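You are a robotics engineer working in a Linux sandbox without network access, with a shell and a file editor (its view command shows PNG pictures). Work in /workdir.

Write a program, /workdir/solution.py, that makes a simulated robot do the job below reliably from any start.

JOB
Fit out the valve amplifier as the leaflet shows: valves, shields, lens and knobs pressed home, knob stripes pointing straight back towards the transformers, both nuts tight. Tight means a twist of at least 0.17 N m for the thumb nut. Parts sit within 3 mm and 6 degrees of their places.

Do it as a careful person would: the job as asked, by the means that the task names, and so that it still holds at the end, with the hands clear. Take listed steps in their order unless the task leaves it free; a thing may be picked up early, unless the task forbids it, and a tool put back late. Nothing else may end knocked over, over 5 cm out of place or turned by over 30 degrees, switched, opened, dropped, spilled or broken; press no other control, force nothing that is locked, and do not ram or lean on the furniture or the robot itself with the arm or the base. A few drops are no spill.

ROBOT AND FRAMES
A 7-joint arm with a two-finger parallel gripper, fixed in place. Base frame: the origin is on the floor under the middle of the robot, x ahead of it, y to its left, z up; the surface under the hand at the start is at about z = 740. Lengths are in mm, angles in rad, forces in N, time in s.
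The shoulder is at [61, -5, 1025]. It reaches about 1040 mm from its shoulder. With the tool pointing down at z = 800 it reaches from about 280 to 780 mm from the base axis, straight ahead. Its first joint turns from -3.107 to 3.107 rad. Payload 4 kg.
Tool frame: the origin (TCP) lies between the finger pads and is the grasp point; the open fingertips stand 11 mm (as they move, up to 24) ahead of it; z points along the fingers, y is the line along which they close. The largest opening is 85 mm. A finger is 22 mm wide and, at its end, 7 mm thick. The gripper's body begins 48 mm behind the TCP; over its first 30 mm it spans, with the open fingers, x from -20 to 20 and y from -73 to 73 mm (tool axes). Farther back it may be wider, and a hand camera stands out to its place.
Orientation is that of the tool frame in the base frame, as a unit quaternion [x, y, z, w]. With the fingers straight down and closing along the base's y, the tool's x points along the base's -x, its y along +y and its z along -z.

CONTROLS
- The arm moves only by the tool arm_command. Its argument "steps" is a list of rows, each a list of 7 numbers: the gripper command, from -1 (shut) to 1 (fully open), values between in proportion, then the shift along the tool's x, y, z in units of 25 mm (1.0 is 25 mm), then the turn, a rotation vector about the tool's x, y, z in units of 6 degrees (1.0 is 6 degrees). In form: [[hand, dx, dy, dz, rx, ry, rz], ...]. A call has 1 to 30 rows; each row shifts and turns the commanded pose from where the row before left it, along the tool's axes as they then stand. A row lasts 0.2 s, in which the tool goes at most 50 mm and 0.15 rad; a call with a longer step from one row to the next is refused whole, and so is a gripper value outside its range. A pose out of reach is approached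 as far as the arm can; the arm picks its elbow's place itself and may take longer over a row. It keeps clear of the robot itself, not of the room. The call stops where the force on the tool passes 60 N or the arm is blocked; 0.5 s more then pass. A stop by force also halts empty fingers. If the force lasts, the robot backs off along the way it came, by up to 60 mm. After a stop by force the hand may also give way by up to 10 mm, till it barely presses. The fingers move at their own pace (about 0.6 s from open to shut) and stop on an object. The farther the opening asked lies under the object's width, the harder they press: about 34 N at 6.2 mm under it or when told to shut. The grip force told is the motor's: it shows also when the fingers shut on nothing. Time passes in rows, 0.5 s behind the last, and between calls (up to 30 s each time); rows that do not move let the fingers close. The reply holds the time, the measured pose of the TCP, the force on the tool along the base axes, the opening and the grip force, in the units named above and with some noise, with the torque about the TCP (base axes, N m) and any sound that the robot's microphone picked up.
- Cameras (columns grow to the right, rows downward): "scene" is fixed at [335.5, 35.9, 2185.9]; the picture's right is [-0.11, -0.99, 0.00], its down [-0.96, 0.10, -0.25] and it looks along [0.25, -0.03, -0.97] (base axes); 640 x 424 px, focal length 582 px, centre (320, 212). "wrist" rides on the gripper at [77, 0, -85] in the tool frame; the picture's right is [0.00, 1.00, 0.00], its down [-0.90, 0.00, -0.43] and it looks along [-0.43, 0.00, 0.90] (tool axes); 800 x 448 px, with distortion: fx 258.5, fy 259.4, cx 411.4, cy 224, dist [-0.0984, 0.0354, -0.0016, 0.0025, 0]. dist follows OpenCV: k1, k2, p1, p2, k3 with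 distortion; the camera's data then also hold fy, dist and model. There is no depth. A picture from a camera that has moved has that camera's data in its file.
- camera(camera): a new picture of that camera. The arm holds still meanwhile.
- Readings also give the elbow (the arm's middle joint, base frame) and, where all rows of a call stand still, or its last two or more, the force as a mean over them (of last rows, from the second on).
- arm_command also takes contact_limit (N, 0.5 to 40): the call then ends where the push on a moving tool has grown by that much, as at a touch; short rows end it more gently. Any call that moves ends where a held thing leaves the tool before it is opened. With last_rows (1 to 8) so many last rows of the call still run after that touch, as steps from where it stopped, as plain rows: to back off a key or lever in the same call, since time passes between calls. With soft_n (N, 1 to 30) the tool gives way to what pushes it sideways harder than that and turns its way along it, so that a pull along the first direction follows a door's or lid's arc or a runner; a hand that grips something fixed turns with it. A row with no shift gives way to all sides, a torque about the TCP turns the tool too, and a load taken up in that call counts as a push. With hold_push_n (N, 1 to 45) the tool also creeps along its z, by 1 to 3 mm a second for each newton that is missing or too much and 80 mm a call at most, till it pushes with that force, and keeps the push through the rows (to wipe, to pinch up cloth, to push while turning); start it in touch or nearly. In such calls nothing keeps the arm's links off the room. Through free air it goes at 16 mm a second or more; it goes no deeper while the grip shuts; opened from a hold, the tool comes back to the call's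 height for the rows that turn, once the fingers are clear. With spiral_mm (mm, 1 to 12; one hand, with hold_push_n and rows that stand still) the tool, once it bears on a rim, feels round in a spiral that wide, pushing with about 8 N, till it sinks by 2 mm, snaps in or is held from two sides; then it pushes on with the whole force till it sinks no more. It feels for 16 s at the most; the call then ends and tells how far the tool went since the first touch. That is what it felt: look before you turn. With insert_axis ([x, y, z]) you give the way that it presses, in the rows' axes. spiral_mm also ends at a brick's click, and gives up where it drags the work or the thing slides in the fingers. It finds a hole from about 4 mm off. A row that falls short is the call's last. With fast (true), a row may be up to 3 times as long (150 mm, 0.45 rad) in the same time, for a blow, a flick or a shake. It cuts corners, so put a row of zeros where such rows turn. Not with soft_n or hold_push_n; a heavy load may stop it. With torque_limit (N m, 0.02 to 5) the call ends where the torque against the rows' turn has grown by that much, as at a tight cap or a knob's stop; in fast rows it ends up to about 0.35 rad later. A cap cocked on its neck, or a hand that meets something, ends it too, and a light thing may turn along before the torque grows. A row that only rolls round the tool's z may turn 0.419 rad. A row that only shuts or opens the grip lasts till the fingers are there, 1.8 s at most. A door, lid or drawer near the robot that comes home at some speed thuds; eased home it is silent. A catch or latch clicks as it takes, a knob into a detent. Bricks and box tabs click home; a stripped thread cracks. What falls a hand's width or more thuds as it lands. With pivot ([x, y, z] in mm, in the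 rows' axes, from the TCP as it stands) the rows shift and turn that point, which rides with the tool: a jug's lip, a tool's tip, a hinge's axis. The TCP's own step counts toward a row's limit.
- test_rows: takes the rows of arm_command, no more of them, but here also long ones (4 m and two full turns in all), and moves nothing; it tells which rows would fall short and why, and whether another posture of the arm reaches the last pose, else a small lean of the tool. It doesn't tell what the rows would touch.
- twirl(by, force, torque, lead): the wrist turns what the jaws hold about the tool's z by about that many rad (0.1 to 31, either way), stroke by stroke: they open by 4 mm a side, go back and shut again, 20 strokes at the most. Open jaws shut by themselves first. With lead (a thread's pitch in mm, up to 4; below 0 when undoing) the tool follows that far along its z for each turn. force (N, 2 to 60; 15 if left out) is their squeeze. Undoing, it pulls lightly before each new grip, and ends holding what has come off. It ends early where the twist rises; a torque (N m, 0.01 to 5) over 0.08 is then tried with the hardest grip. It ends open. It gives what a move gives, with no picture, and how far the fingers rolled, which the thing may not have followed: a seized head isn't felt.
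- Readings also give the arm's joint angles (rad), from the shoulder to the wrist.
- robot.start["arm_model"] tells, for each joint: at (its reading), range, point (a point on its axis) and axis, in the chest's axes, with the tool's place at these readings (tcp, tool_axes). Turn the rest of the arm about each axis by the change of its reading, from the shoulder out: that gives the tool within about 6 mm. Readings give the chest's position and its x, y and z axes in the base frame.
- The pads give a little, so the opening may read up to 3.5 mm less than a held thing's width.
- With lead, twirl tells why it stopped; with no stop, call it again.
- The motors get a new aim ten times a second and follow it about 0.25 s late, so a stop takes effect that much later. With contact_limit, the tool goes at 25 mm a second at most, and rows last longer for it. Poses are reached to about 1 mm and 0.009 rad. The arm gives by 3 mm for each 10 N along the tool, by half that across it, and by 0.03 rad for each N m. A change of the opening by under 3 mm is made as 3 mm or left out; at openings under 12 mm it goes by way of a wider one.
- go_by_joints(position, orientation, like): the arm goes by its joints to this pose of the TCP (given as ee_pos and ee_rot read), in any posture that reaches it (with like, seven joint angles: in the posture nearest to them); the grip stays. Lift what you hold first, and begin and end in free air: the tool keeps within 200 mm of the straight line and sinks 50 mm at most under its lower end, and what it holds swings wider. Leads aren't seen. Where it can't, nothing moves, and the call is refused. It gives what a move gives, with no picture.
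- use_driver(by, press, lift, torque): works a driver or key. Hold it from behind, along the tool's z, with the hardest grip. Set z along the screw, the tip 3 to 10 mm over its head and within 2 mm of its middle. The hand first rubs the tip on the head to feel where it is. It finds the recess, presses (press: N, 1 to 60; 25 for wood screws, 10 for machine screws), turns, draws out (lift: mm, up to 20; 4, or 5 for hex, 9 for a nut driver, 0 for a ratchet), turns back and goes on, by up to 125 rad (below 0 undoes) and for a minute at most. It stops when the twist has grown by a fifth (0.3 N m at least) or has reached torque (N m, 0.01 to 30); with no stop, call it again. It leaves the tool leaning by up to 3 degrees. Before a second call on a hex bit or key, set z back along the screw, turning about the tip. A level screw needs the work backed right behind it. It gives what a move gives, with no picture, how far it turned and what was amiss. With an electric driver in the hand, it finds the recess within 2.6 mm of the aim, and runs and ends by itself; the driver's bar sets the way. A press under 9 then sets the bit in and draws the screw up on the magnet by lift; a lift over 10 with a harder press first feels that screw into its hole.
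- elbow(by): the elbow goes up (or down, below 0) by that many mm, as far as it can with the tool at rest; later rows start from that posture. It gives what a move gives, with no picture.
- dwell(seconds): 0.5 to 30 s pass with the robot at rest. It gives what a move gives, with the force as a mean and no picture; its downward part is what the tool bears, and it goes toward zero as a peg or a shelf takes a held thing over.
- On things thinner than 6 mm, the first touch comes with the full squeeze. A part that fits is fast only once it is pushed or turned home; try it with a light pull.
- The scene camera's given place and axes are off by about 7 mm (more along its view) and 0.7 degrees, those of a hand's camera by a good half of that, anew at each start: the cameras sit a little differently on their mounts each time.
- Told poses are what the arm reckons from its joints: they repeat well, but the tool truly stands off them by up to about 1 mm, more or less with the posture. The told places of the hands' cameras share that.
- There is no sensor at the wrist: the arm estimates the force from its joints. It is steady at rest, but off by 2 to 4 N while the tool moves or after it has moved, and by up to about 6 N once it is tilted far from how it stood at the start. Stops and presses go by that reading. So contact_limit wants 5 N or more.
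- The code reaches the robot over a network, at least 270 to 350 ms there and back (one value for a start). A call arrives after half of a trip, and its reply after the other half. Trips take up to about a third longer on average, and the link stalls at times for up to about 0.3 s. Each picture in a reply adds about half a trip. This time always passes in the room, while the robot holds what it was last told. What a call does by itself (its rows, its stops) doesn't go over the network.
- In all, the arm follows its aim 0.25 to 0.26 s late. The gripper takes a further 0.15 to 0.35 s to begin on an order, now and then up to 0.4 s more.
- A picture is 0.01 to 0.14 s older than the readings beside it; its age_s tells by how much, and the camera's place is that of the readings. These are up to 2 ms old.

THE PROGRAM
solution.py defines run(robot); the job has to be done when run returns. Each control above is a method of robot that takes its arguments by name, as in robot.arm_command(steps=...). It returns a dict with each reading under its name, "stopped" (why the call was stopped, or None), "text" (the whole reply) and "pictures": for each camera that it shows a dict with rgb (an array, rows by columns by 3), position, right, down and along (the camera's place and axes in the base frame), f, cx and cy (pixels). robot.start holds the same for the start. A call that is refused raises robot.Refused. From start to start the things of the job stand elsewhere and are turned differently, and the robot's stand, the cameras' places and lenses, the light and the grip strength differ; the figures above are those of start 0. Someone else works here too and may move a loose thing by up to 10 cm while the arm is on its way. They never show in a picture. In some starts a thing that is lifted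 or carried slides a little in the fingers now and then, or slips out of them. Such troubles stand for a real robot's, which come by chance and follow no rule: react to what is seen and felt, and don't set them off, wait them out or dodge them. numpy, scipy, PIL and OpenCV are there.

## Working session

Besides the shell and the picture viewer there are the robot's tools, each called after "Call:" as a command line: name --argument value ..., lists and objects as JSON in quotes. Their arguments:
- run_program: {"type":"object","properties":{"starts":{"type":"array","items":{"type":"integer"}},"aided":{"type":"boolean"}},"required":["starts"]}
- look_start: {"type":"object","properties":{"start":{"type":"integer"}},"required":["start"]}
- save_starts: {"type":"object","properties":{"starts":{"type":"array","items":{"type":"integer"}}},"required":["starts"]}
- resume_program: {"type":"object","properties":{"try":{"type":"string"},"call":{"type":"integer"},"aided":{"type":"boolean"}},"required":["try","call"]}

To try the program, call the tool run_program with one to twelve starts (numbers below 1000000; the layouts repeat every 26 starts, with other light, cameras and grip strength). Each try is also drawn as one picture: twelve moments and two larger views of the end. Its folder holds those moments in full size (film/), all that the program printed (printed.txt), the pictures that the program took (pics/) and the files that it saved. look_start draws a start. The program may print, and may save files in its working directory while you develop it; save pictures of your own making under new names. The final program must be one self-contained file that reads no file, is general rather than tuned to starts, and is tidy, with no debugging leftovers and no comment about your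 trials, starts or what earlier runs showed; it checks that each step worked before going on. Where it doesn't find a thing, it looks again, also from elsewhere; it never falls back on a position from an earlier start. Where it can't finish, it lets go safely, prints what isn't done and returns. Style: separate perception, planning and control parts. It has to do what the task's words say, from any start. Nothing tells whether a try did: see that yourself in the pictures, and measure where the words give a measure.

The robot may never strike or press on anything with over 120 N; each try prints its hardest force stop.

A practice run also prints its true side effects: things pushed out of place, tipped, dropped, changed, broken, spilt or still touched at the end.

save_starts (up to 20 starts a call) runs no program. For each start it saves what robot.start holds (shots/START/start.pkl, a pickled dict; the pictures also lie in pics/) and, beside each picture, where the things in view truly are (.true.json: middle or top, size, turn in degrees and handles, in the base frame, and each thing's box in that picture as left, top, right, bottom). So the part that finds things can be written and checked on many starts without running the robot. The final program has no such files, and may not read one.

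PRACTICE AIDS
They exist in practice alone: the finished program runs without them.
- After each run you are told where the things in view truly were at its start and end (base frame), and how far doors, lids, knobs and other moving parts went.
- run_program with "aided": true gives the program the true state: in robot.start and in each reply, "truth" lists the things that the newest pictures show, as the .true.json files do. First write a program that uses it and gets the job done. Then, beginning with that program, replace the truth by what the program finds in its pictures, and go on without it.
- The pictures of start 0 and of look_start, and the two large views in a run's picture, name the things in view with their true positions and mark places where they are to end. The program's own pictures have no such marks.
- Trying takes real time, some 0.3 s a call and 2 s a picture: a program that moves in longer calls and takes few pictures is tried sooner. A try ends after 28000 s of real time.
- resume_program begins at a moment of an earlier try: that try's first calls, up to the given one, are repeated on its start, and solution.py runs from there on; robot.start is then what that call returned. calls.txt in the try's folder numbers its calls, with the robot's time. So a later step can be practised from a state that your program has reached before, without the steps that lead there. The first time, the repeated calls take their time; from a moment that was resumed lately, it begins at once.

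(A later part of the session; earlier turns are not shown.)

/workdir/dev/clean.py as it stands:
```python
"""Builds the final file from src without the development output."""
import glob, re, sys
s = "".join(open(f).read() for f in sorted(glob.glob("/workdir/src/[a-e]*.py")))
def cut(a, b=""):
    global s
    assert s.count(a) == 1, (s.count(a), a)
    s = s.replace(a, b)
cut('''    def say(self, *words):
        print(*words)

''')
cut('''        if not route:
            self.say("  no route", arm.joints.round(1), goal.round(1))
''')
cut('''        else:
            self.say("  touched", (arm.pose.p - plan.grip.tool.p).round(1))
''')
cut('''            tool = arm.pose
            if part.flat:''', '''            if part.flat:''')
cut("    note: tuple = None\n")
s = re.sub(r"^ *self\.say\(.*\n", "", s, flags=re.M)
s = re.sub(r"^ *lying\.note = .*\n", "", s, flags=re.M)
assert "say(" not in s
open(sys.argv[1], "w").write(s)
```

```bash
cd /workdir && grep -n -i "say(\|debug\|trial\|start [0-9]\|run [0-9]\|todo\|note=\|\.note\b\|open(\|import " tmp/clean.py; sed -n '/^class Job/,$p' tmp/clean.py | grep -n "if \|else" | wc -l; diff tmp/solution_050.py tmp/clean.py
```

```text
6:import functools
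7:import itertools
8:import math
9:from dataclasses import dataclass, field, replace
11:import cv2
12:import numpy as np
13:from scipy.optimize import least_squares
14:from scipy.spatial.transform import Rotation
662:        trials = [pose.turned(move[3:], pose.p).shifted(move[:3]) for move in np.vstack([moves, -moves]) * step]
663:        here, *others = score([pose] + trials)
1913:        self.note(robot.start)
1936:        return all(self.note(self.robot.arm_command(steps=rows[first:first + 30], **options))
1960:            return self.note(self.robot.go_by_joints(position=way[-1].p.tolist(), like=posture.tolist(),
2012:        self.note(self.robot.twirl(by=angle, force=15, torque=torque, lead=pitch))
2027:LIGHT_PUSH, TRIAL_PUSH, SPIRAL_PUSH, FULL_PUSH = 8.0, 12.0, 28.0, 36.0
2307:            arm.press_down(line, unloaded, FULL_PUSH if short < 5 else TRIAL_PUSH, FULL_PUSH, seat - MOST_SLIDE)
106
349a350,353
> def disc(radius):
>     return cv2.getStructuringElement(cv2.MORPH_ELLIPSE, (2 * round(radius) + 1,) * 2)
> 
> 
777c781,784
<     """A knob's pose with its x axis along the stripe on its top, which is sought within so many degrees; or None."""
---
>     """A knob's pose with its x axis along the stripe on its top, which is sought within so many degrees; or None.
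> 
>     Only narrow bright things count, as a broad sheen may lie across the top.
>     """
783,785c790,792
<         blue, _ = view.flatten(view.rgb[..., 2], plane_grid(top, half, half, 0.25))
<         score, top = slide_and_turn(blue, top, 0.25, stripe, 10, yaws)
<     return Pose(top.R, knob.p) if score > 0.6 else None
---
>         light, _ = view.flatten(view.rgb.mean(axis=2), plane_grid(top, half, half, 0.25))
>         score, top = slide_and_turn(cv2.morphologyEx(light, cv2.MORPH_TOPHAT, disc(10)), top, 0.25, stripe, 10, yaws)
>     return Pose(top.R, knob.p) if score > 0.69 else None
973,976d979
< def disc(radius):
<     return cv2.getStructuringElement(cv2.MORPH_ELLIPSE, (2 * round(radius) + 1,) * 2)
< 
< 
1470,1471c1473,1476
<     """True if the open fingers stand on either side of a part, and low enough to catch it."""
<     x, y, _ = tool.inverse()(part.pose.p + np.outer(np.linspace(*part.kind.hold, 50), part.spine)).T
---
>     """True if the open fingers stand on either side of a part, well within its ends and low enough to catch it."""
>     kind, ahead = part.kind, unit(np.cross(Z, tool.R[:, 1]))
>     x, y, _ = tool.inverse()(part.pose.p + np.outer(np.linspace(*kind.hold, 50), part.spine)).T
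>     off_middle = abs((tool((fingertip(kind.width) - 5) * Z) - part.pose.p) @ ahead)
1472a1478
>             and (not kind.long or off_middle < 0.8 * (kind.core + kind.radius) * abs(part.spine @ ahead))
1686c1692,1696
<         """Shifts over the table that leave a part easier to take, as (gain, direction, length, on top)."""
---
>         """Shifts over the table that leave a part easier to take, as (merit, direction, length, on top).
> 
>         A pushed part may slip off the fingers anywhere, so a way that leads through a worse spot counts for less.
>         A drag on top is short but can be repeated, so it is judged by where two of them lead.
>         """
1700,1703c1710,1716
<             for on_top, most in ((False, 150), (False, 50), (True, 15)):
<                 best = gains[lengths <= most].argmax()
<                 if gains[best] > 0.1 and (part.kind.lying or not on_top):
<                     yield gains[best] * (1 - 0.6 * askew) * (0.6 if on_top else 1), direction, lengths[best], on_top
---
>             merits = gains * (1 - 0.6 * askew) / (1 + 3 * (np.maximum.accumulate(trouble) - trouble[0]))
>             for on_top, most in ((False, 150), (False, 50), (True, 30)):
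>                 best = merits[lengths <= most].argmax()
>                 if gains[best] > 0.1 and not on_top:
>                     yield merits[best], direction, lengths[best], False
>                 elif gains[best] > 0.1 and part.kind.lying:
>                     yield 0.6 * merits[best], direction, min(lengths[best], 15), True
1774c1787,1788
<             if (end.posture is not None and hand_is_clear(room, path, start.opening).all()
---
>             if (end.posture is not None and self.ill_fame(start.tool) < 3
>                     and hand_is_clear(room, path, start.opening).all()
1794c1808,1809
<         for back, folded in ((0, 0), (0.15, 0), (0.2, 0.3), (0.35, 0.3), (0.45, 0.6)):
---
>         detours = ((0, 0), (0.15, 0), (0.2, 0.3), (0.35, 0.3), (0.45, 0.6))
>         for corners, (back, folded) in itertools.product(([1, 5], [0, 5], [1, 6], [0, 6]), detours):
1796c1811
<             stops = [start, *(np.linspace(start, goal, 7)[[1, 5]] + detour if back else []), goal]
---
>             stops = [start, *(np.linspace(start, goal, 7)[corners] + detour if back else []), goal]
1988c2003
<         """Comes down to bear lightly on what it touches at about a pose, moves level, and rises again."""
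---
>         """Comes down to bear lightly on what it touches at about a pose, moves level, and lifts off on the move."""
1993,1994c2008
<         self.follow([self.pose.shifted(by)], 3.0)
<         self.follow([self.pose.shifted(10 * Z)], 2.0)
---
>         self.follow([self.pose.shifted(0.72 * by), self.pose.shifted(by + 9 * Z)], 3.0)
2010c2024
< ATTEMPTS = 18               # for each place
---
> ATTEMPTS = 30               # for each place
2150,2152c2164,2165
<         if max(view.share_shown(part.points(4.0)) for view in views) < 0.5:
<             seen = part
<         else:
---
>         seen, showing = part, [view for view in views if view.share_shown(part.points(4.0)) >= 0.5]
>         if Likeness(part.kind, part.pose, showing).looks:
2339c2352
<         for _ in range(4):
---
>         for _ in range(5):
2341c2354,2357
<             if abs(error or 0) < math.radians(1.7):
---
>             if error is None or arm.snapped:
>                 break
>             if abs(error) < math.radians(1.7):
>                 arm.press_down(arm.pose, unloaded, FULL_PUSH, FULL_PUSH, release.p[2] - MOST_SLIDE)
2344,2345d2359
<         if not arm.snapped:
<             arm.press_down(arm.pose, unloaded, FULL_PUSH, FULL_PUSH, release.p[2] - MOST_SLIDE)
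```

```bash
cd /workdir && python dev/clean.py solution.py && cp solution.py tmp/solution_055.py && rm -rf tmp/src_055 && cp -r src tmp/src_055 && python -c "import ast;ast.parse(open('solution.py').read())" && grep -c "truth" solution.py
```

```text
0
```

Call:
run_program --starts '[1024,1025,1026,1027,1028,1029,1030,1031]'

```text
start 1024: the program ran to its end; ended at 1804 s after 678 calls; force stops 0; side effects: none; picture: runs/055_start1024/film.png
truly, at the start (base frame, mm): valve amplifier middle [656.0, -175.0, 821.0], turned 179.0 degrees; valve guard middle [828.0, -480.0, 757.0], turned -68.0 degrees; small valve middle [574.0, 82.0, 750.0], turned -16.0 degrees; small valve middle [730.0, 281.0, 750.0], turned 134.0 degrees; small valve middle [723.0, 4.0, 750.0], turned 89.0 degrees; output valve middle [542.0, -9.0, 755.0], turned 44.0 degrees; output valve middle [764.0, 117.0, 755.0], turned 21.0 degrees; rectifier valve middle [666.0, 294.0, 758.0], turned -173.0 degrees; valve shield middle [501.0, 99.0, 754.0], turned 98.0 degrees; valve shield middle [834.0, 21.0, 754.0], turned -34.0 degrees; valve shield middle [848.0, 101.0, 754.0], turned -67.0 degrees; amplifier knob middle [515.0, -327.0, 748.0], turned -80.0 degrees; amplifier knob middle [585.0, -381.0, 748.0], turned -159.0 degrees; amplifier knob middle [624.0, -462.0, 748.0], turned -89.0 degrees; amplifier knob middle [674.0, -515.0, 748.0], turned 58.0 degrees; lamp lens middle [477.0, -602.0, 748.0], turned -72.0 degrees
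truly, at the end (base frame, mm): valve amplifier middle [656.0, -175.0, 821.0], turned 179.0 degrees; valve guard middle [655.0, -186.0, 889.0], turned -1.0 degrees; small valve middle [732.0, -134.0, 813.0], turned 6.0 degrees; small valve middle [612.0, -132.0, 813.0], turned -19.0 degrees; small valve middle [672.0, -133.0, 813.0], turned -12.0 degrees; output valve middle [718.0, -188.0, 829.0], turned 2.0 degrees; output valve middle [656.0, -188.0, 829.0], turned -13.0 degrees; rectifier valve middle [594.0, -186.0, 831.0], turned 13.0 degrees; valve shield middle [732.0, -134.0, 819.0], turned 88.0 degrees; valve shield middle [672.0, -133.0, 819.0], turned 118.0 degrees; valve shield middle [612.0, -132.0, 819.0], turned 64.0 degrees; amplifier knob middle [765.0, -92.0, 803.0], turned 179.0 degrees; amplifier knob middle [703.0, -91.0, 803.0], turned 179.0 degrees; amplifier knob middle [641.0, -90.0, 803.0], turned 179.0 degrees; amplifier knob middle [579.0, -89.0, 803.0], turned 179.0 degrees; lamp lens middle [533.0, -88.0, 802.0], turned 18.0 degrees
All parts are fitted and both nuts are tight.

start 1025: the program ran to its end; ended at 2420 s after 975 calls; force stops 0; side effects: none; picture: runs/055_start1025/film.png
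truly, at the start (base frame, mm): valve amplifier middle [625.0, -260.0, 821.0], turned -90.0 degrees; valve guard middle [719.0, -603.0, 757.0], turned -71.0 degrees; small valve middle [689.0, 145.0, 750.0], turned 125.0 degrees; small valve middle [596.0, 166.0, 750.0], turned -159.0 degrees; small valve middle [610.0, 218.0, 750.0], turned -166.0 degrees; output valve middle [474.0, 56.0, 755.0], turned 6.0 degrees; output valve middle [667.0, 200.0, 755.0], turned 57.0 degrees; rectifier valve middle [383.0, 85.0, 758.0], turned 139.0 degrees; valve shield middle [767.0, 51.0, 754.0], turned -19.0 degrees; valve shield middle [763.0, 177.0, 754.0], turned 122.0 degrees; valve shield middle [455.0, -114.0, 754.0], turned -55.0 degrees; amplifier knob middle [577.0, -509.0, 748.0], turned -43.0 degrees; amplifier knob middle [520.0, -551.0, 748.0], turned -125.0 degrees; amplifier knob middle [484.0, -637.0, 748.0], turned 61.0 degrees; amplifier knob middle [492.0, -720.0, 748.0], turned -37.0 degrees; lamp lens middle [570.0, -654.0, 748.0], turned 36.0 degrees
truly, at the end (base frame, mm): valve amplifier middle [625.0, -260.0, 821.0], turned -90.0 degrees; valve guard middle [637.0, -260.0, 889.0], turned -90.0 degrees; output valve middle [637.0, -198.0, 829.0], turned 77.0 degrees; rectifier valve middle [637.0, -322.0, 831.0], turned 90.0 degrees; valve shield middle [583.0, -185.0, 819.0], turned 14.0 degrees; amplifier knob middle [540.0, -276.0, 803.0], turned -90.0 degrees; amplifier knob middle [540.0, -338.0, 803.0], turned -90.0 degrees; amplifier knob middle [540.0, -214.0, 803.0], turned -89.0 degrees; amplifier knob middle [540.0, -152.0, 803.0], turned -89.0 degrees; lamp lens middle [540.0, -384.0, 802.0], turned 36.0 degrees; thumb nut middle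 [637.0, -372.0, 899.0], turned 82.0 degrees; thumb nut middle [637.0, -148.0, 899.0], turned 63.0 degrees; leaflet middle [877.0, -265.0, 983.0], turned -91.0 degrees; guard rest middle [719.0, -603.0, 747.0], turned -71.0 degrees
All parts are fitted and both nuts are tight.

start 1026: the program ran to its end; ended at 1776 s after 687 calls; force stops 0; side effects: none; picture: runs/055_start1026/film.png
truly, at the start (base frame, mm): valve amplifier middle [470.0, -484.0, 821.0], turned -135.0 degrees; valve guard middle [288.0, -810.0, 757.0], turned -118.0 degrees; small valve middle [633.0, -123.0, 750.0], turned -52.0 degrees; small valve middle [772.0, -120.0, 750.0], turned -98.0 degrees; small valve middle [827.0, -221.0, 750.0], turned 130.0 degrees; output valve middle [433.0, -92.0, 755.0], turned 151.0 degrees; output valve middle [366.0, -190.0, 755.0], turned 111.0 degrees; rectifier valve middle [691.0, -376.0, 758.0], turned 106.0 degrees; valve shield middle [836.0, -378.0, 754.0], turned 79.0 degrees; valve shield middle [444.0, -248.0, 754.0], turned -49.0 degrees; valve shield middle [403.0, -306.0, 754.0], turned -93.0 degrees; amplifier knob middle [298.0, -304.0, 748.0], turned 74.0 degrees; amplifier knob middle [243.0, -448.0, 748.0], turned -170.0 degrees; amplifier knob middle [215.0, -561.0, 748.0], turned 50.0 degrees; amplifier knob middle [131.0, -752.0, 748.0], turned -155.0 degrees; lamp lens middle [142.0, -649.0, 748.0], turned 147.0 degrees
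truly, at the end (base frame, mm): valve amplifier middle [470.0, -485.0, 821.0], turned -135.0 degrees; valve guard middle [479.0, -493.0, 889.0], turned -135.0 degrees; small valve middle [451.0, -444.0, 813.0], turned 65.0 degrees; small valve middle [409.0, -487.0, 813.0], turned 47.0 degrees; output valve middle [480.0, -493.0, 829.0], turned 62.0 degrees; output valve middle [523.0, -449.0, 829.0], turned 77.0 degrees; rectifier valve middle [435.0, -537.0, 831.0], turned 47.0 degrees; valve shield middle [451.0, -444.0, 819.0], turned 147.0 degrees; valve shield middle [493.0, -402.0, 819.0], turned 74.0 degrees; valve shield middle [409.0, -487.0, 819.0], turned 150.0 degrees; amplifier knob middle [486.0, -348.0, 803.0], turned -134.0 degrees; amplifier knob middle [355.0, -480.0, 803.0], turned -135.0 degrees; amplifier knob middle [443.0, -392.0, 803.0], turned -135.0 degrees; amplifier knob middle [399.0, -436.0, 803.0], turned -136.0 degrees; lamp lens middle [322.0, -512.0, 802.0], turned 161.0 degrees; thumb nut middle [399.0, -572.0, 899.0], turned -41.0 degrees
All parts are fitted and both nuts are tight.

start 1027: the program ran to its end; ended at 3830 s after 1879 calls; force stops 0; side effects: none; picture: runs/055_start1027/film.png
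truly, at the start (base frame, mm): valve amplifier middle [499.0, -55.0, 821.0], turned 177.0 degrees; valve guard middle [693.0, -358.0, 757.0], turned -120.0 degrees; small valve middle [507.0, 102.0, 750.0], turned 3.0 degrees; small valve middle [558.0, 116.0, 750.0], turned 19.0 degrees; output valve middle [465.0, 439.0, 755.0], turned -101.0 degrees; output valve middle [436.0, 199.0, 755.0], turned 14.0 degrees; rectifier valve middle [487.0, 201.0, 758.0], turned -173.0 degrees; valve shield middle [718.0, 495.0, 754.0], turned 180.0 degrees; valve shield middle [786.0, 382.0, 754.0], turned -25.0 degrees; valve shield middle [447.0, 344.0, 754.0], turned -180.0 degrees; amplifier knob middle [435.0, -233.0, 748.0], turned 87.0 degrees; amplifier knob middle [533.0, -279.0, 748.0], turned -151.0 degrees; amplifier knob middle [565.0, -211.0, 748.0], turned -61.0 degrees; amplifier knob middle [545.0, -412.0, 748.0], turned 4.0 degrees; lamp lens middle [515.0, -467.0, 748.0], turned -84.0 degrees; thumb nut middle [749.0, -35.0, 747.0], turned 148.0 degrees
truly, at the end (base frame, mm): valve amplifier middle [499.0, -55.0, 821.0], turned 177.0 degrees; valve guard middle [498.0, -66.0, 889.0], turned 177.0 degrees; small valve middle [576.0, -19.0, 814.0], turned 47.0 degrees; small valve middle [457.0, -10.0, 813.0], turned -12.0 degrees; small valve middle [517.0, -14.0, 813.0], turned 2.0 degrees; output valve middle [499.0, -67.0, 829.0], turned 13.0 degrees; output valve middle [560.0, -69.0, 829.0], turned -15.0 degrees; rectifier valve middle [437.0, -64.0, 831.0], turned -2.0 degrees; valve shield middle [457.0, -10.0, 819.0], turned 84.0 degrees; valve shield middle [517.0, -14.0, 819.0], turned 35.0 degrees; valve shield middle [576.0, -17.0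, 819.0], turned 72.0 degrees; amplifier knob middle [435.0, -233.0, 748.0], turned 87.0 degrees; amplifier knob middle [533.0, -279.0, 748.0], turned -151.0 degrees; amplifier knob middle [565.0, -211.0, 748.0], turned -61.0 degrees; amplifier knob middle [545.0, -412.0, 748.0], turned 4.0 degrees; lamp lens middle [515.0, -467.0, 748.0], turned -84.0 degrees
Stopped: a thumb nut could not be found or fitted
Not fitted: thumb nut, knob, knob, knob, knob, lamp lens

start 1028: the program ran to its end; ended at 1582 s after 593 calls; force stops 0; side effects: none; picture: runs/055_start1028/film.png
truly, at the start (base frame, mm): valve amplifier middle [675.0, -10.0, 821.0], turned -90.0 degrees; valve guard middle [736.0, -338.0, 757.0], turned -107.0 degrees; small valve middle [593.0, 443.0, 750.0], turned -28.0 degrees; small valve middle [527.0, 348.0, 750.0], turned -165.0 degrees; small valve middle [824.0, 280.0, 750.0], turned -77.0 degrees; output valve middle [782.0, 210.0, 755.0], turned 116.0 degrees; output valve middle [479.0, 45.0, 755.0], turned -129.0 degrees; rectifier valve middle [419.0, 227.0, 758.0], turned 117.0 degrees; valve shield middle [777.0, 331.0, 754.0], turned 178.0 degrees; valve shield middle [713.0, 309.0, 754.0], turned 139.0 degrees; valve shield middle [484.0, 330.0, 754.0], turned 148.0 degrees; amplifier knob middle [521.0, -230.0, 748.0], turned 74.0 degrees; amplifier knob middle [626.0, -310.0, 748.0], turned 136.0 degrees; amplifier knob middle [559.0, -276.0, 748.0], turned -96.0 degrees; amplifier knob middle [645.0, -471.0, 748.0], turned 39.0 degrees; lamp lens middle [465.0, -396.0, 748.0], turned 0.0 degrees
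truly, at the end (base frame, mm): valve amplifier middle [675.0, -10.0, 821.0], turned -90.0 degrees; valve guard middle [688.0, -9.0, 889.0], turned -90.0 degrees; small valve middle [633.0, -55.0, 813.0], turned 126.0 degrees; small valve middle [633.0, 65.0, 813.0], turned -24.0 degrees; small valve middle [633.0, 5.0, 813.0], turned 79.0 degrees; output valve middle [687.0, -10.0, 829.0], turned 108.0 degrees; output valve middle [687.0, 52.0, 829.0], turned 123.0 degrees; rectifier valve middle [687.0, -72.0, 831.0], turned 88.0 degrees; valve shield middle [633.0, 5.0, 819.0], turned 167.0 degrees; valve shield middle [633.0, -55.0, 819.0], turned -138.0 degrees; valve shield middle [633.0, 65.0, 819.0], turned 117.0 degrees; amplifier knob middle [590.0, 98.0, 803.0], turned -88.0 degrees; amplifier knob middle [590.0, 36.0, 803.0], turned -89.0 degrees; amplifier knob middle [590.0, -88.0, 803.0], turned -89.0 degrees; amplifier knob middle [590.0, -26.0, 803.0], turned -91.0 degrees; lamp lens middle [590.0, -134.0, 802.0], turned 29.0 degrees
All parts are fitted and both nuts are tight.

start 1029: the program ran to its end; ended at 1873 s after 668 calls; force stops 0; side effects: none; picture: runs/055_start1029/film.png
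truly, at the start (base frame, mm): valve amplifier middle [675.0, -160.0, 821.0], turned -90.0 degrees; valve guard middle [710.0, -493.0, 757.0], turned -94.0 degrees; small valve middle [482.0, -204.0, 750.0], turned -84.0 degrees; small valve middle [695.0, 269.0, 750.0], turned 149.0 degrees; small valve middle [624.0, 265.0, 750.0], turned -61.0 degrees; output valve middle [462.0, 88.0, 755.0], turned 86.0 degrees; output valve middle [461.0, -142.0, 755.0], turned 25.0 degrees; rectifier valve middle [789.0, 83.0, 758.0], turned 5.0 degrees; valve shield middle [510.0, 181.0, 754.0], turned 121.0 degrees; valve shield middle [723.0, 124.0, 754.0], turned -23.0 degrees; valve shield middle [858.0, 179.0, 754.0], turned -47.0 degrees; amplifier knob middle [512.0, -388.0, 748.0], turned -59.0 degrees; amplifier knob middle [528.0, -340.0, 748.0], turned -138.0 degrees; amplifier knob middle [590.0, -448.0, 748.0], turned -42.0 degrees; amplifier knob middle [619.0, -544.0, 748.0], turned -119.0 degrees; lamp lens middle [795.0, -575.0, 748.0], turned 130.0 degrees
truly, at the end (base frame, mm): valve amplifier middle [675.0, -160.0, 821.0], turned -90.0 degrees; valve guard middle [687.0, -161.0, 889.0], turned -90.0 degrees; small valve middle [633.0, -205.0, 813.0], turned 127.0 degrees; small valve middle [633.0, -145.0, 813.0], turned 47.0 degrees; output valve middle [687.0, -160.0, 829.0], turned 92.0 degrees; output valve middle [688.0, -98.0, 829.0], turned 76.0 degrees; rectifier valve middle [686.0, -222.0, 831.0], turned 110.0 degrees; valve shield middle [633.0, -205.0, 819.0], turned -138.0 degrees; valve shield middle [633.0, -145.0, 819.0], turned 73.0 degrees; valve shield middle [633.0, -85.0, 819.0], turned 73.0 degrees; amplifier knob middle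 [590.0, -176.0, 803.0], turned -89.0 degrees; amplifier knob middle [590.0, -238.0, 803.0], turned -91.0 degrees; amplifier knob middle [590.0, -114.0, 803.0], turned -91.0 degrees; amplifier knob middle [590.0, -52.0, 803.0], turned -89.0 degrees; lamp lens middle [590.0, -284.0, 802.0], turned -126.0 degrees; thumb nut middle [687.0, -272.0, 899.0], turned -127.0 degrees
All parts are fitted and both nuts are tight.

start 1030: the program ran to its end; ended at 2949 s after 1352 calls; force stops 1, the hardest at 60 N; side effects: tile leaflet was pushed out of place; picture: runs/055_start1030/film.png
truly, at the start (base frame, mm): valve amplifier middle [625.0, -360.0, 821.0], turned -90.0 degrees; valve guard middle [694.0, -689.0, 757.0], turned -116.0 degrees; small valve middle [673.0, -118.0, 750.0], turned -67.0 degrees; small valve middle [763.0, -110.0, 750.0], turned 126.0 degrees; small valve middle [638.0, 123.0, 750.0], turned 166.0 degrees; output valve middle [581.0, 96.0, 755.0], turned -106.0 degrees; output valve middle [439.0, -390.0, 755.0], turned 76.0 degrees; rectifier valve middle [716.0, 103.0, 758.0], turned -84.0 degrees; valve shield middle [738.0, 25.0, 754.0], turned 76.0 degrees; valve shield middle [400.0, -15.0, 754.0], turned 32.0 degrees; valve shield middle [459.0, -226.0, 754.0], turned -74.0 degrees; amplifier knob middle [560.0, -569.0, 748.0], turned 134.0 degrees; amplifier knob middle [485.0, -560.0, 748.0], turned -129.0 degrees; amplifier knob middle [468.0, -668.0, 748.0], turned -109.0 degrees; amplifier knob middle [403.0, -758.0, 748.0], turned 93.0 degrees; lamp lens middle [565.0, -700.0, 748.0], turned -137.0 degrees
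truly, at the end (base frame, mm): valve amplifier middle [625.0, -360.0, 821.0], turned -90.0 degrees; valve guard middle [694.0, -689.0, 757.0], turned -116.0 degrees; small valve middle [583.0, -405.0, 813.0], turned 126.0 degrees; small valve middle [583.0, -345.0, 813.0], turned 101.0 degrees; small valve middle [545.0, 176.0, 750.0], turned 89.0 degrees; output valve middle [637.0, -360.0, 829.0], turned 106.0 degrees; output valve middle [638.0, -298.0, 829.0], turned 93.0 degrees; rectifier valve middle [637.0, -422.0, 831.0], turned 56.0 degrees; valve shield middle [738.0, 25.0, 754.0], turned 76.0 degrees; valve shield middle [400.0, -15.0, 754.0], turned 32.0 degrees; valve shield middle [459.0, -226.0, 754.0], turned -74.0 degrees; amplifier knob middle [560.0, -569.0, 748.0], turned 134.0 degrees; amplifier knob middle [485.0, -560.0, 748.0], turned -129.0 degrees; amplifier knob middle [468.0, -668.0, 748.0], turned -109.0 degrees; amplifier knob middle [403.0, -758.0, 748.0], turned 93.0 degrees; lamp lens middle [565.0, -700.0, 748.0], turned -137.0 degrees
Stopped: a small valve could not be found or fitted
Not fitted: small valve, valve shield, valve shield, valve shield, valve guard, thumb nut, thumb nut, knob, knob, knob, knob, lamp lens

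start 1031: the program ran to its end; ended at 4035 s after 2008 calls; force stops 0; side effects: none; picture: runs/055_start1031/film.png
truly, at the start (base frame, mm): valve amplifier middle [675.0, -110.0, 821.0], turned -90.0 degrees; valve guard middle [718.0, -422.0, 757.0], turned -86.0 degrees; small valve middle [504.0, -46.0, 750.0], turned 45.0 degrees; small valve middle [712.0, 127.0, 750.0], turned 139.0 degrees; small valve middle [519.0, 309.0, 750.0], turned 149.0 degrees; output valve middle [781.0, 124.0, 755.0], turned 67.0 degrees; output valve middle [521.0, 36.0, 755.0], turned 134.0 degrees; rectifier valve middle [514.0, 206.0, 761.0], turned -95.0 degrees; valve shield middle [796.0, 250.0, 754.0], turned -54.0 degrees; valve shield middle [765.0, 179.0, 754.0], turned 113.0 degrees; valve shield middle [874.0, 215.0, 754.0], turned 177.0 degrees; amplifier knob middle [579.0, -319.0, 748.0], turned -70.0 degrees; amplifier knob middle [568.0, -379.0, 748.0], turned 50.0 degrees; amplifier knob middle [644.0, -429.0, 748.0], turned -82.0 degrees; amplifier knob middle [564.0, -503.0, 748.0], turned -8.0 degrees; lamp lens middle [592.0, -448.0, 748.0], turned -135.0 degrees
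truly, at the end (base frame, mm): valve amplifier middle [675.0, -110.0, 821.0], turned -90.0 degrees; valve guard middle [718.0, -422.0, 757.0], turned -86.0 degrees; small valve middle [632.0, -155.0, 813.0], turned 176.0 degrees; small valve middle [633.0, -35.0, 813.0], turned 72.0 degrees; output valve middle [687.0, -48.0, 829.0], turned 166.0 degrees; output valve middle [687.0, -110.0, 829.0], turned 107.0 degrees; rectifier valve middle [688.0, -172.0, 831.0], turned 57.0 degrees; valve shield middle [633.0, -95.0, 819.0], turned 27.0 degrees; valve shield middle [633.0, -155.0, 819.0], turned -108.0 degrees; valve shield middle [722.0, 27.0, 820.0], turned 5.0 degrees; amplifier knob middle [579.0, -319.0, 748.0], turned -70.0 degrees; amplifier knob middle [568.0, -379.0, 748.0], turned 50.0 degrees; amplifier knob middle [644.0, -429.0, 748.0], turned -82.0 degrees; amplifier knob middle [564.0, -503.0, 748.0], turned -8.0 degrees; lamp lens middle [592.0, -448.0, 748.0], turned -135.0 degrees; thumb nut middle [518.0, -328.0, 747.0], turned 130.0 degrees
Stopped: a valve shield could not be found or fitted
Not fitted: valve shield, valve guard, thumb nut, thumb nut, knob, knob, knob, knob, lamp lens
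```

View /workdir/runs/055_start1030/film.png

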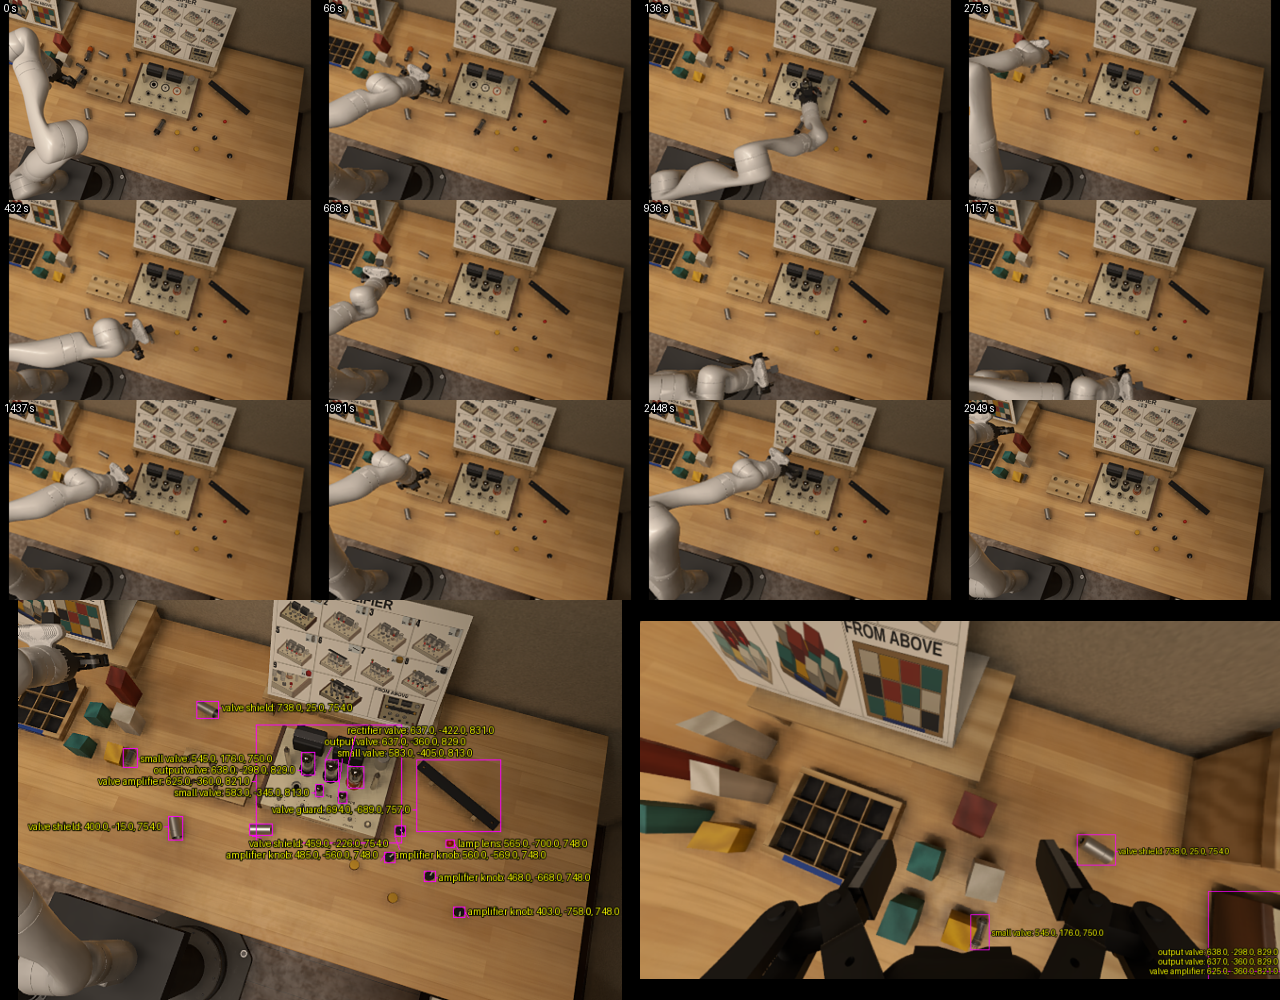

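View /workdir/runs/055_start1027/film.png

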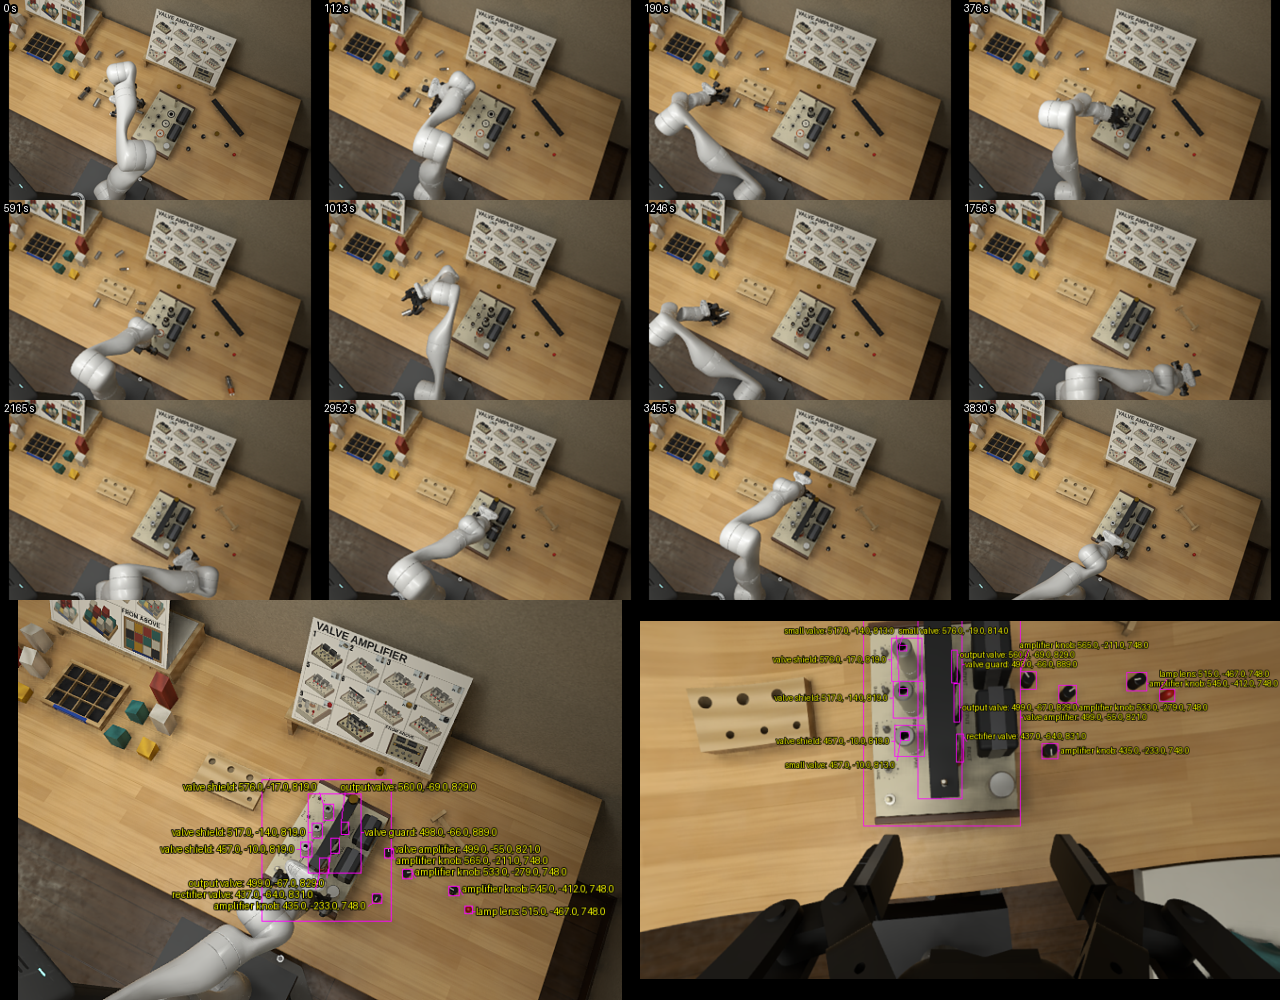

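View /workdir/runs/055_start1031/film.png

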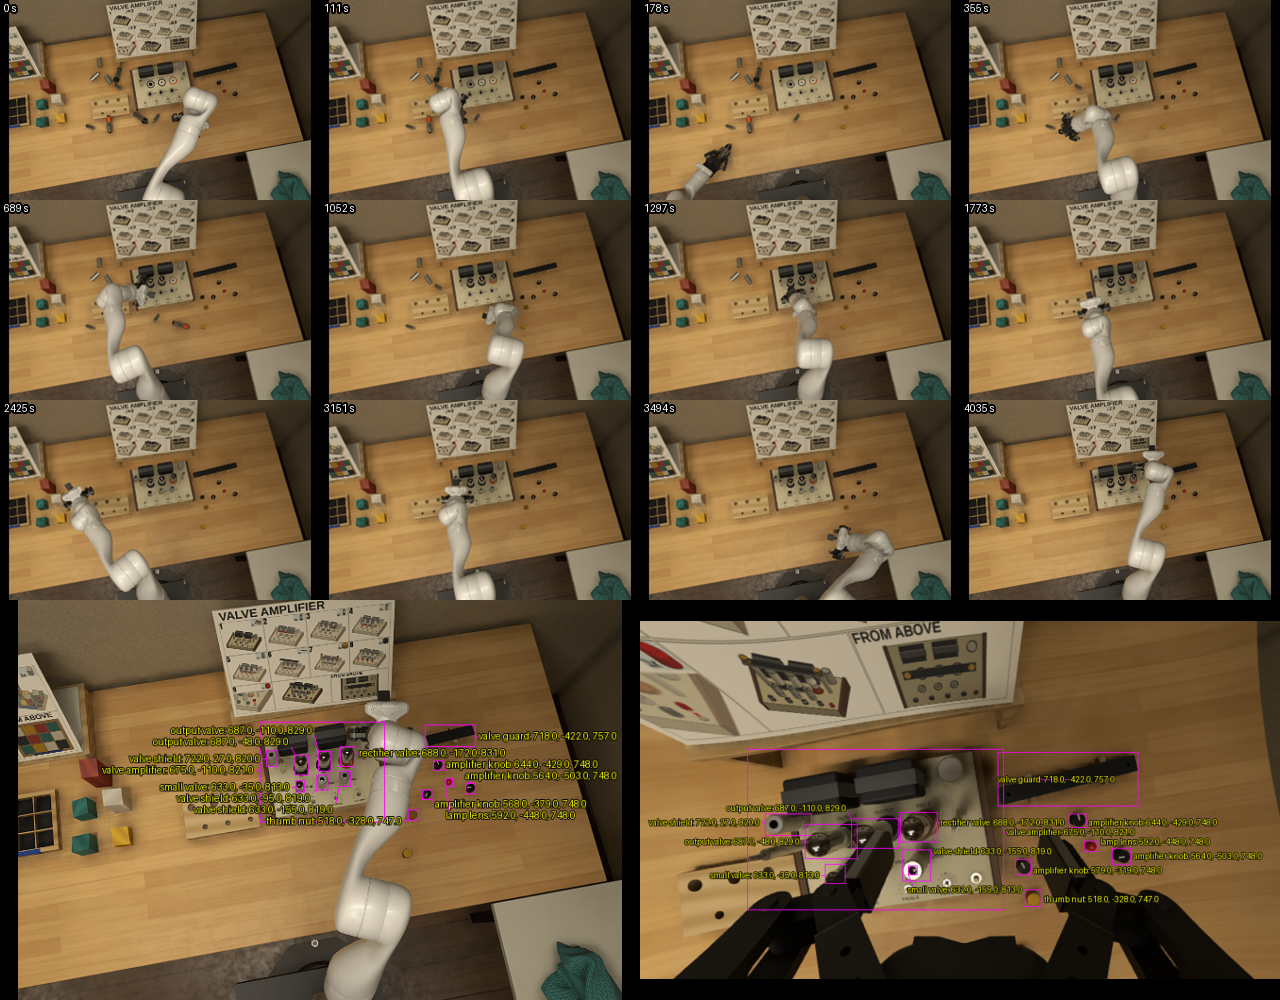

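```bash
cd /workdir; ls; wc -l src/*
```

```text
__pycache__
dev
lib.py
pics
runs
shots
solution.py
src
start0
tmp
    87 src/a1_base.py
    78 src/a2_things.py
   141 src/a3_parts.py
   297 src/b1_view.py
   310 src/b2_parts.py
   323 src/b3_room.py
    88 src/c1_kin.py
   167 src/c2_plan.py
   332 src/c3_planner.py
    77 src/c4_looks.py
   121 src/d_control.py
   489 src/e_job.py
  2510 total
```

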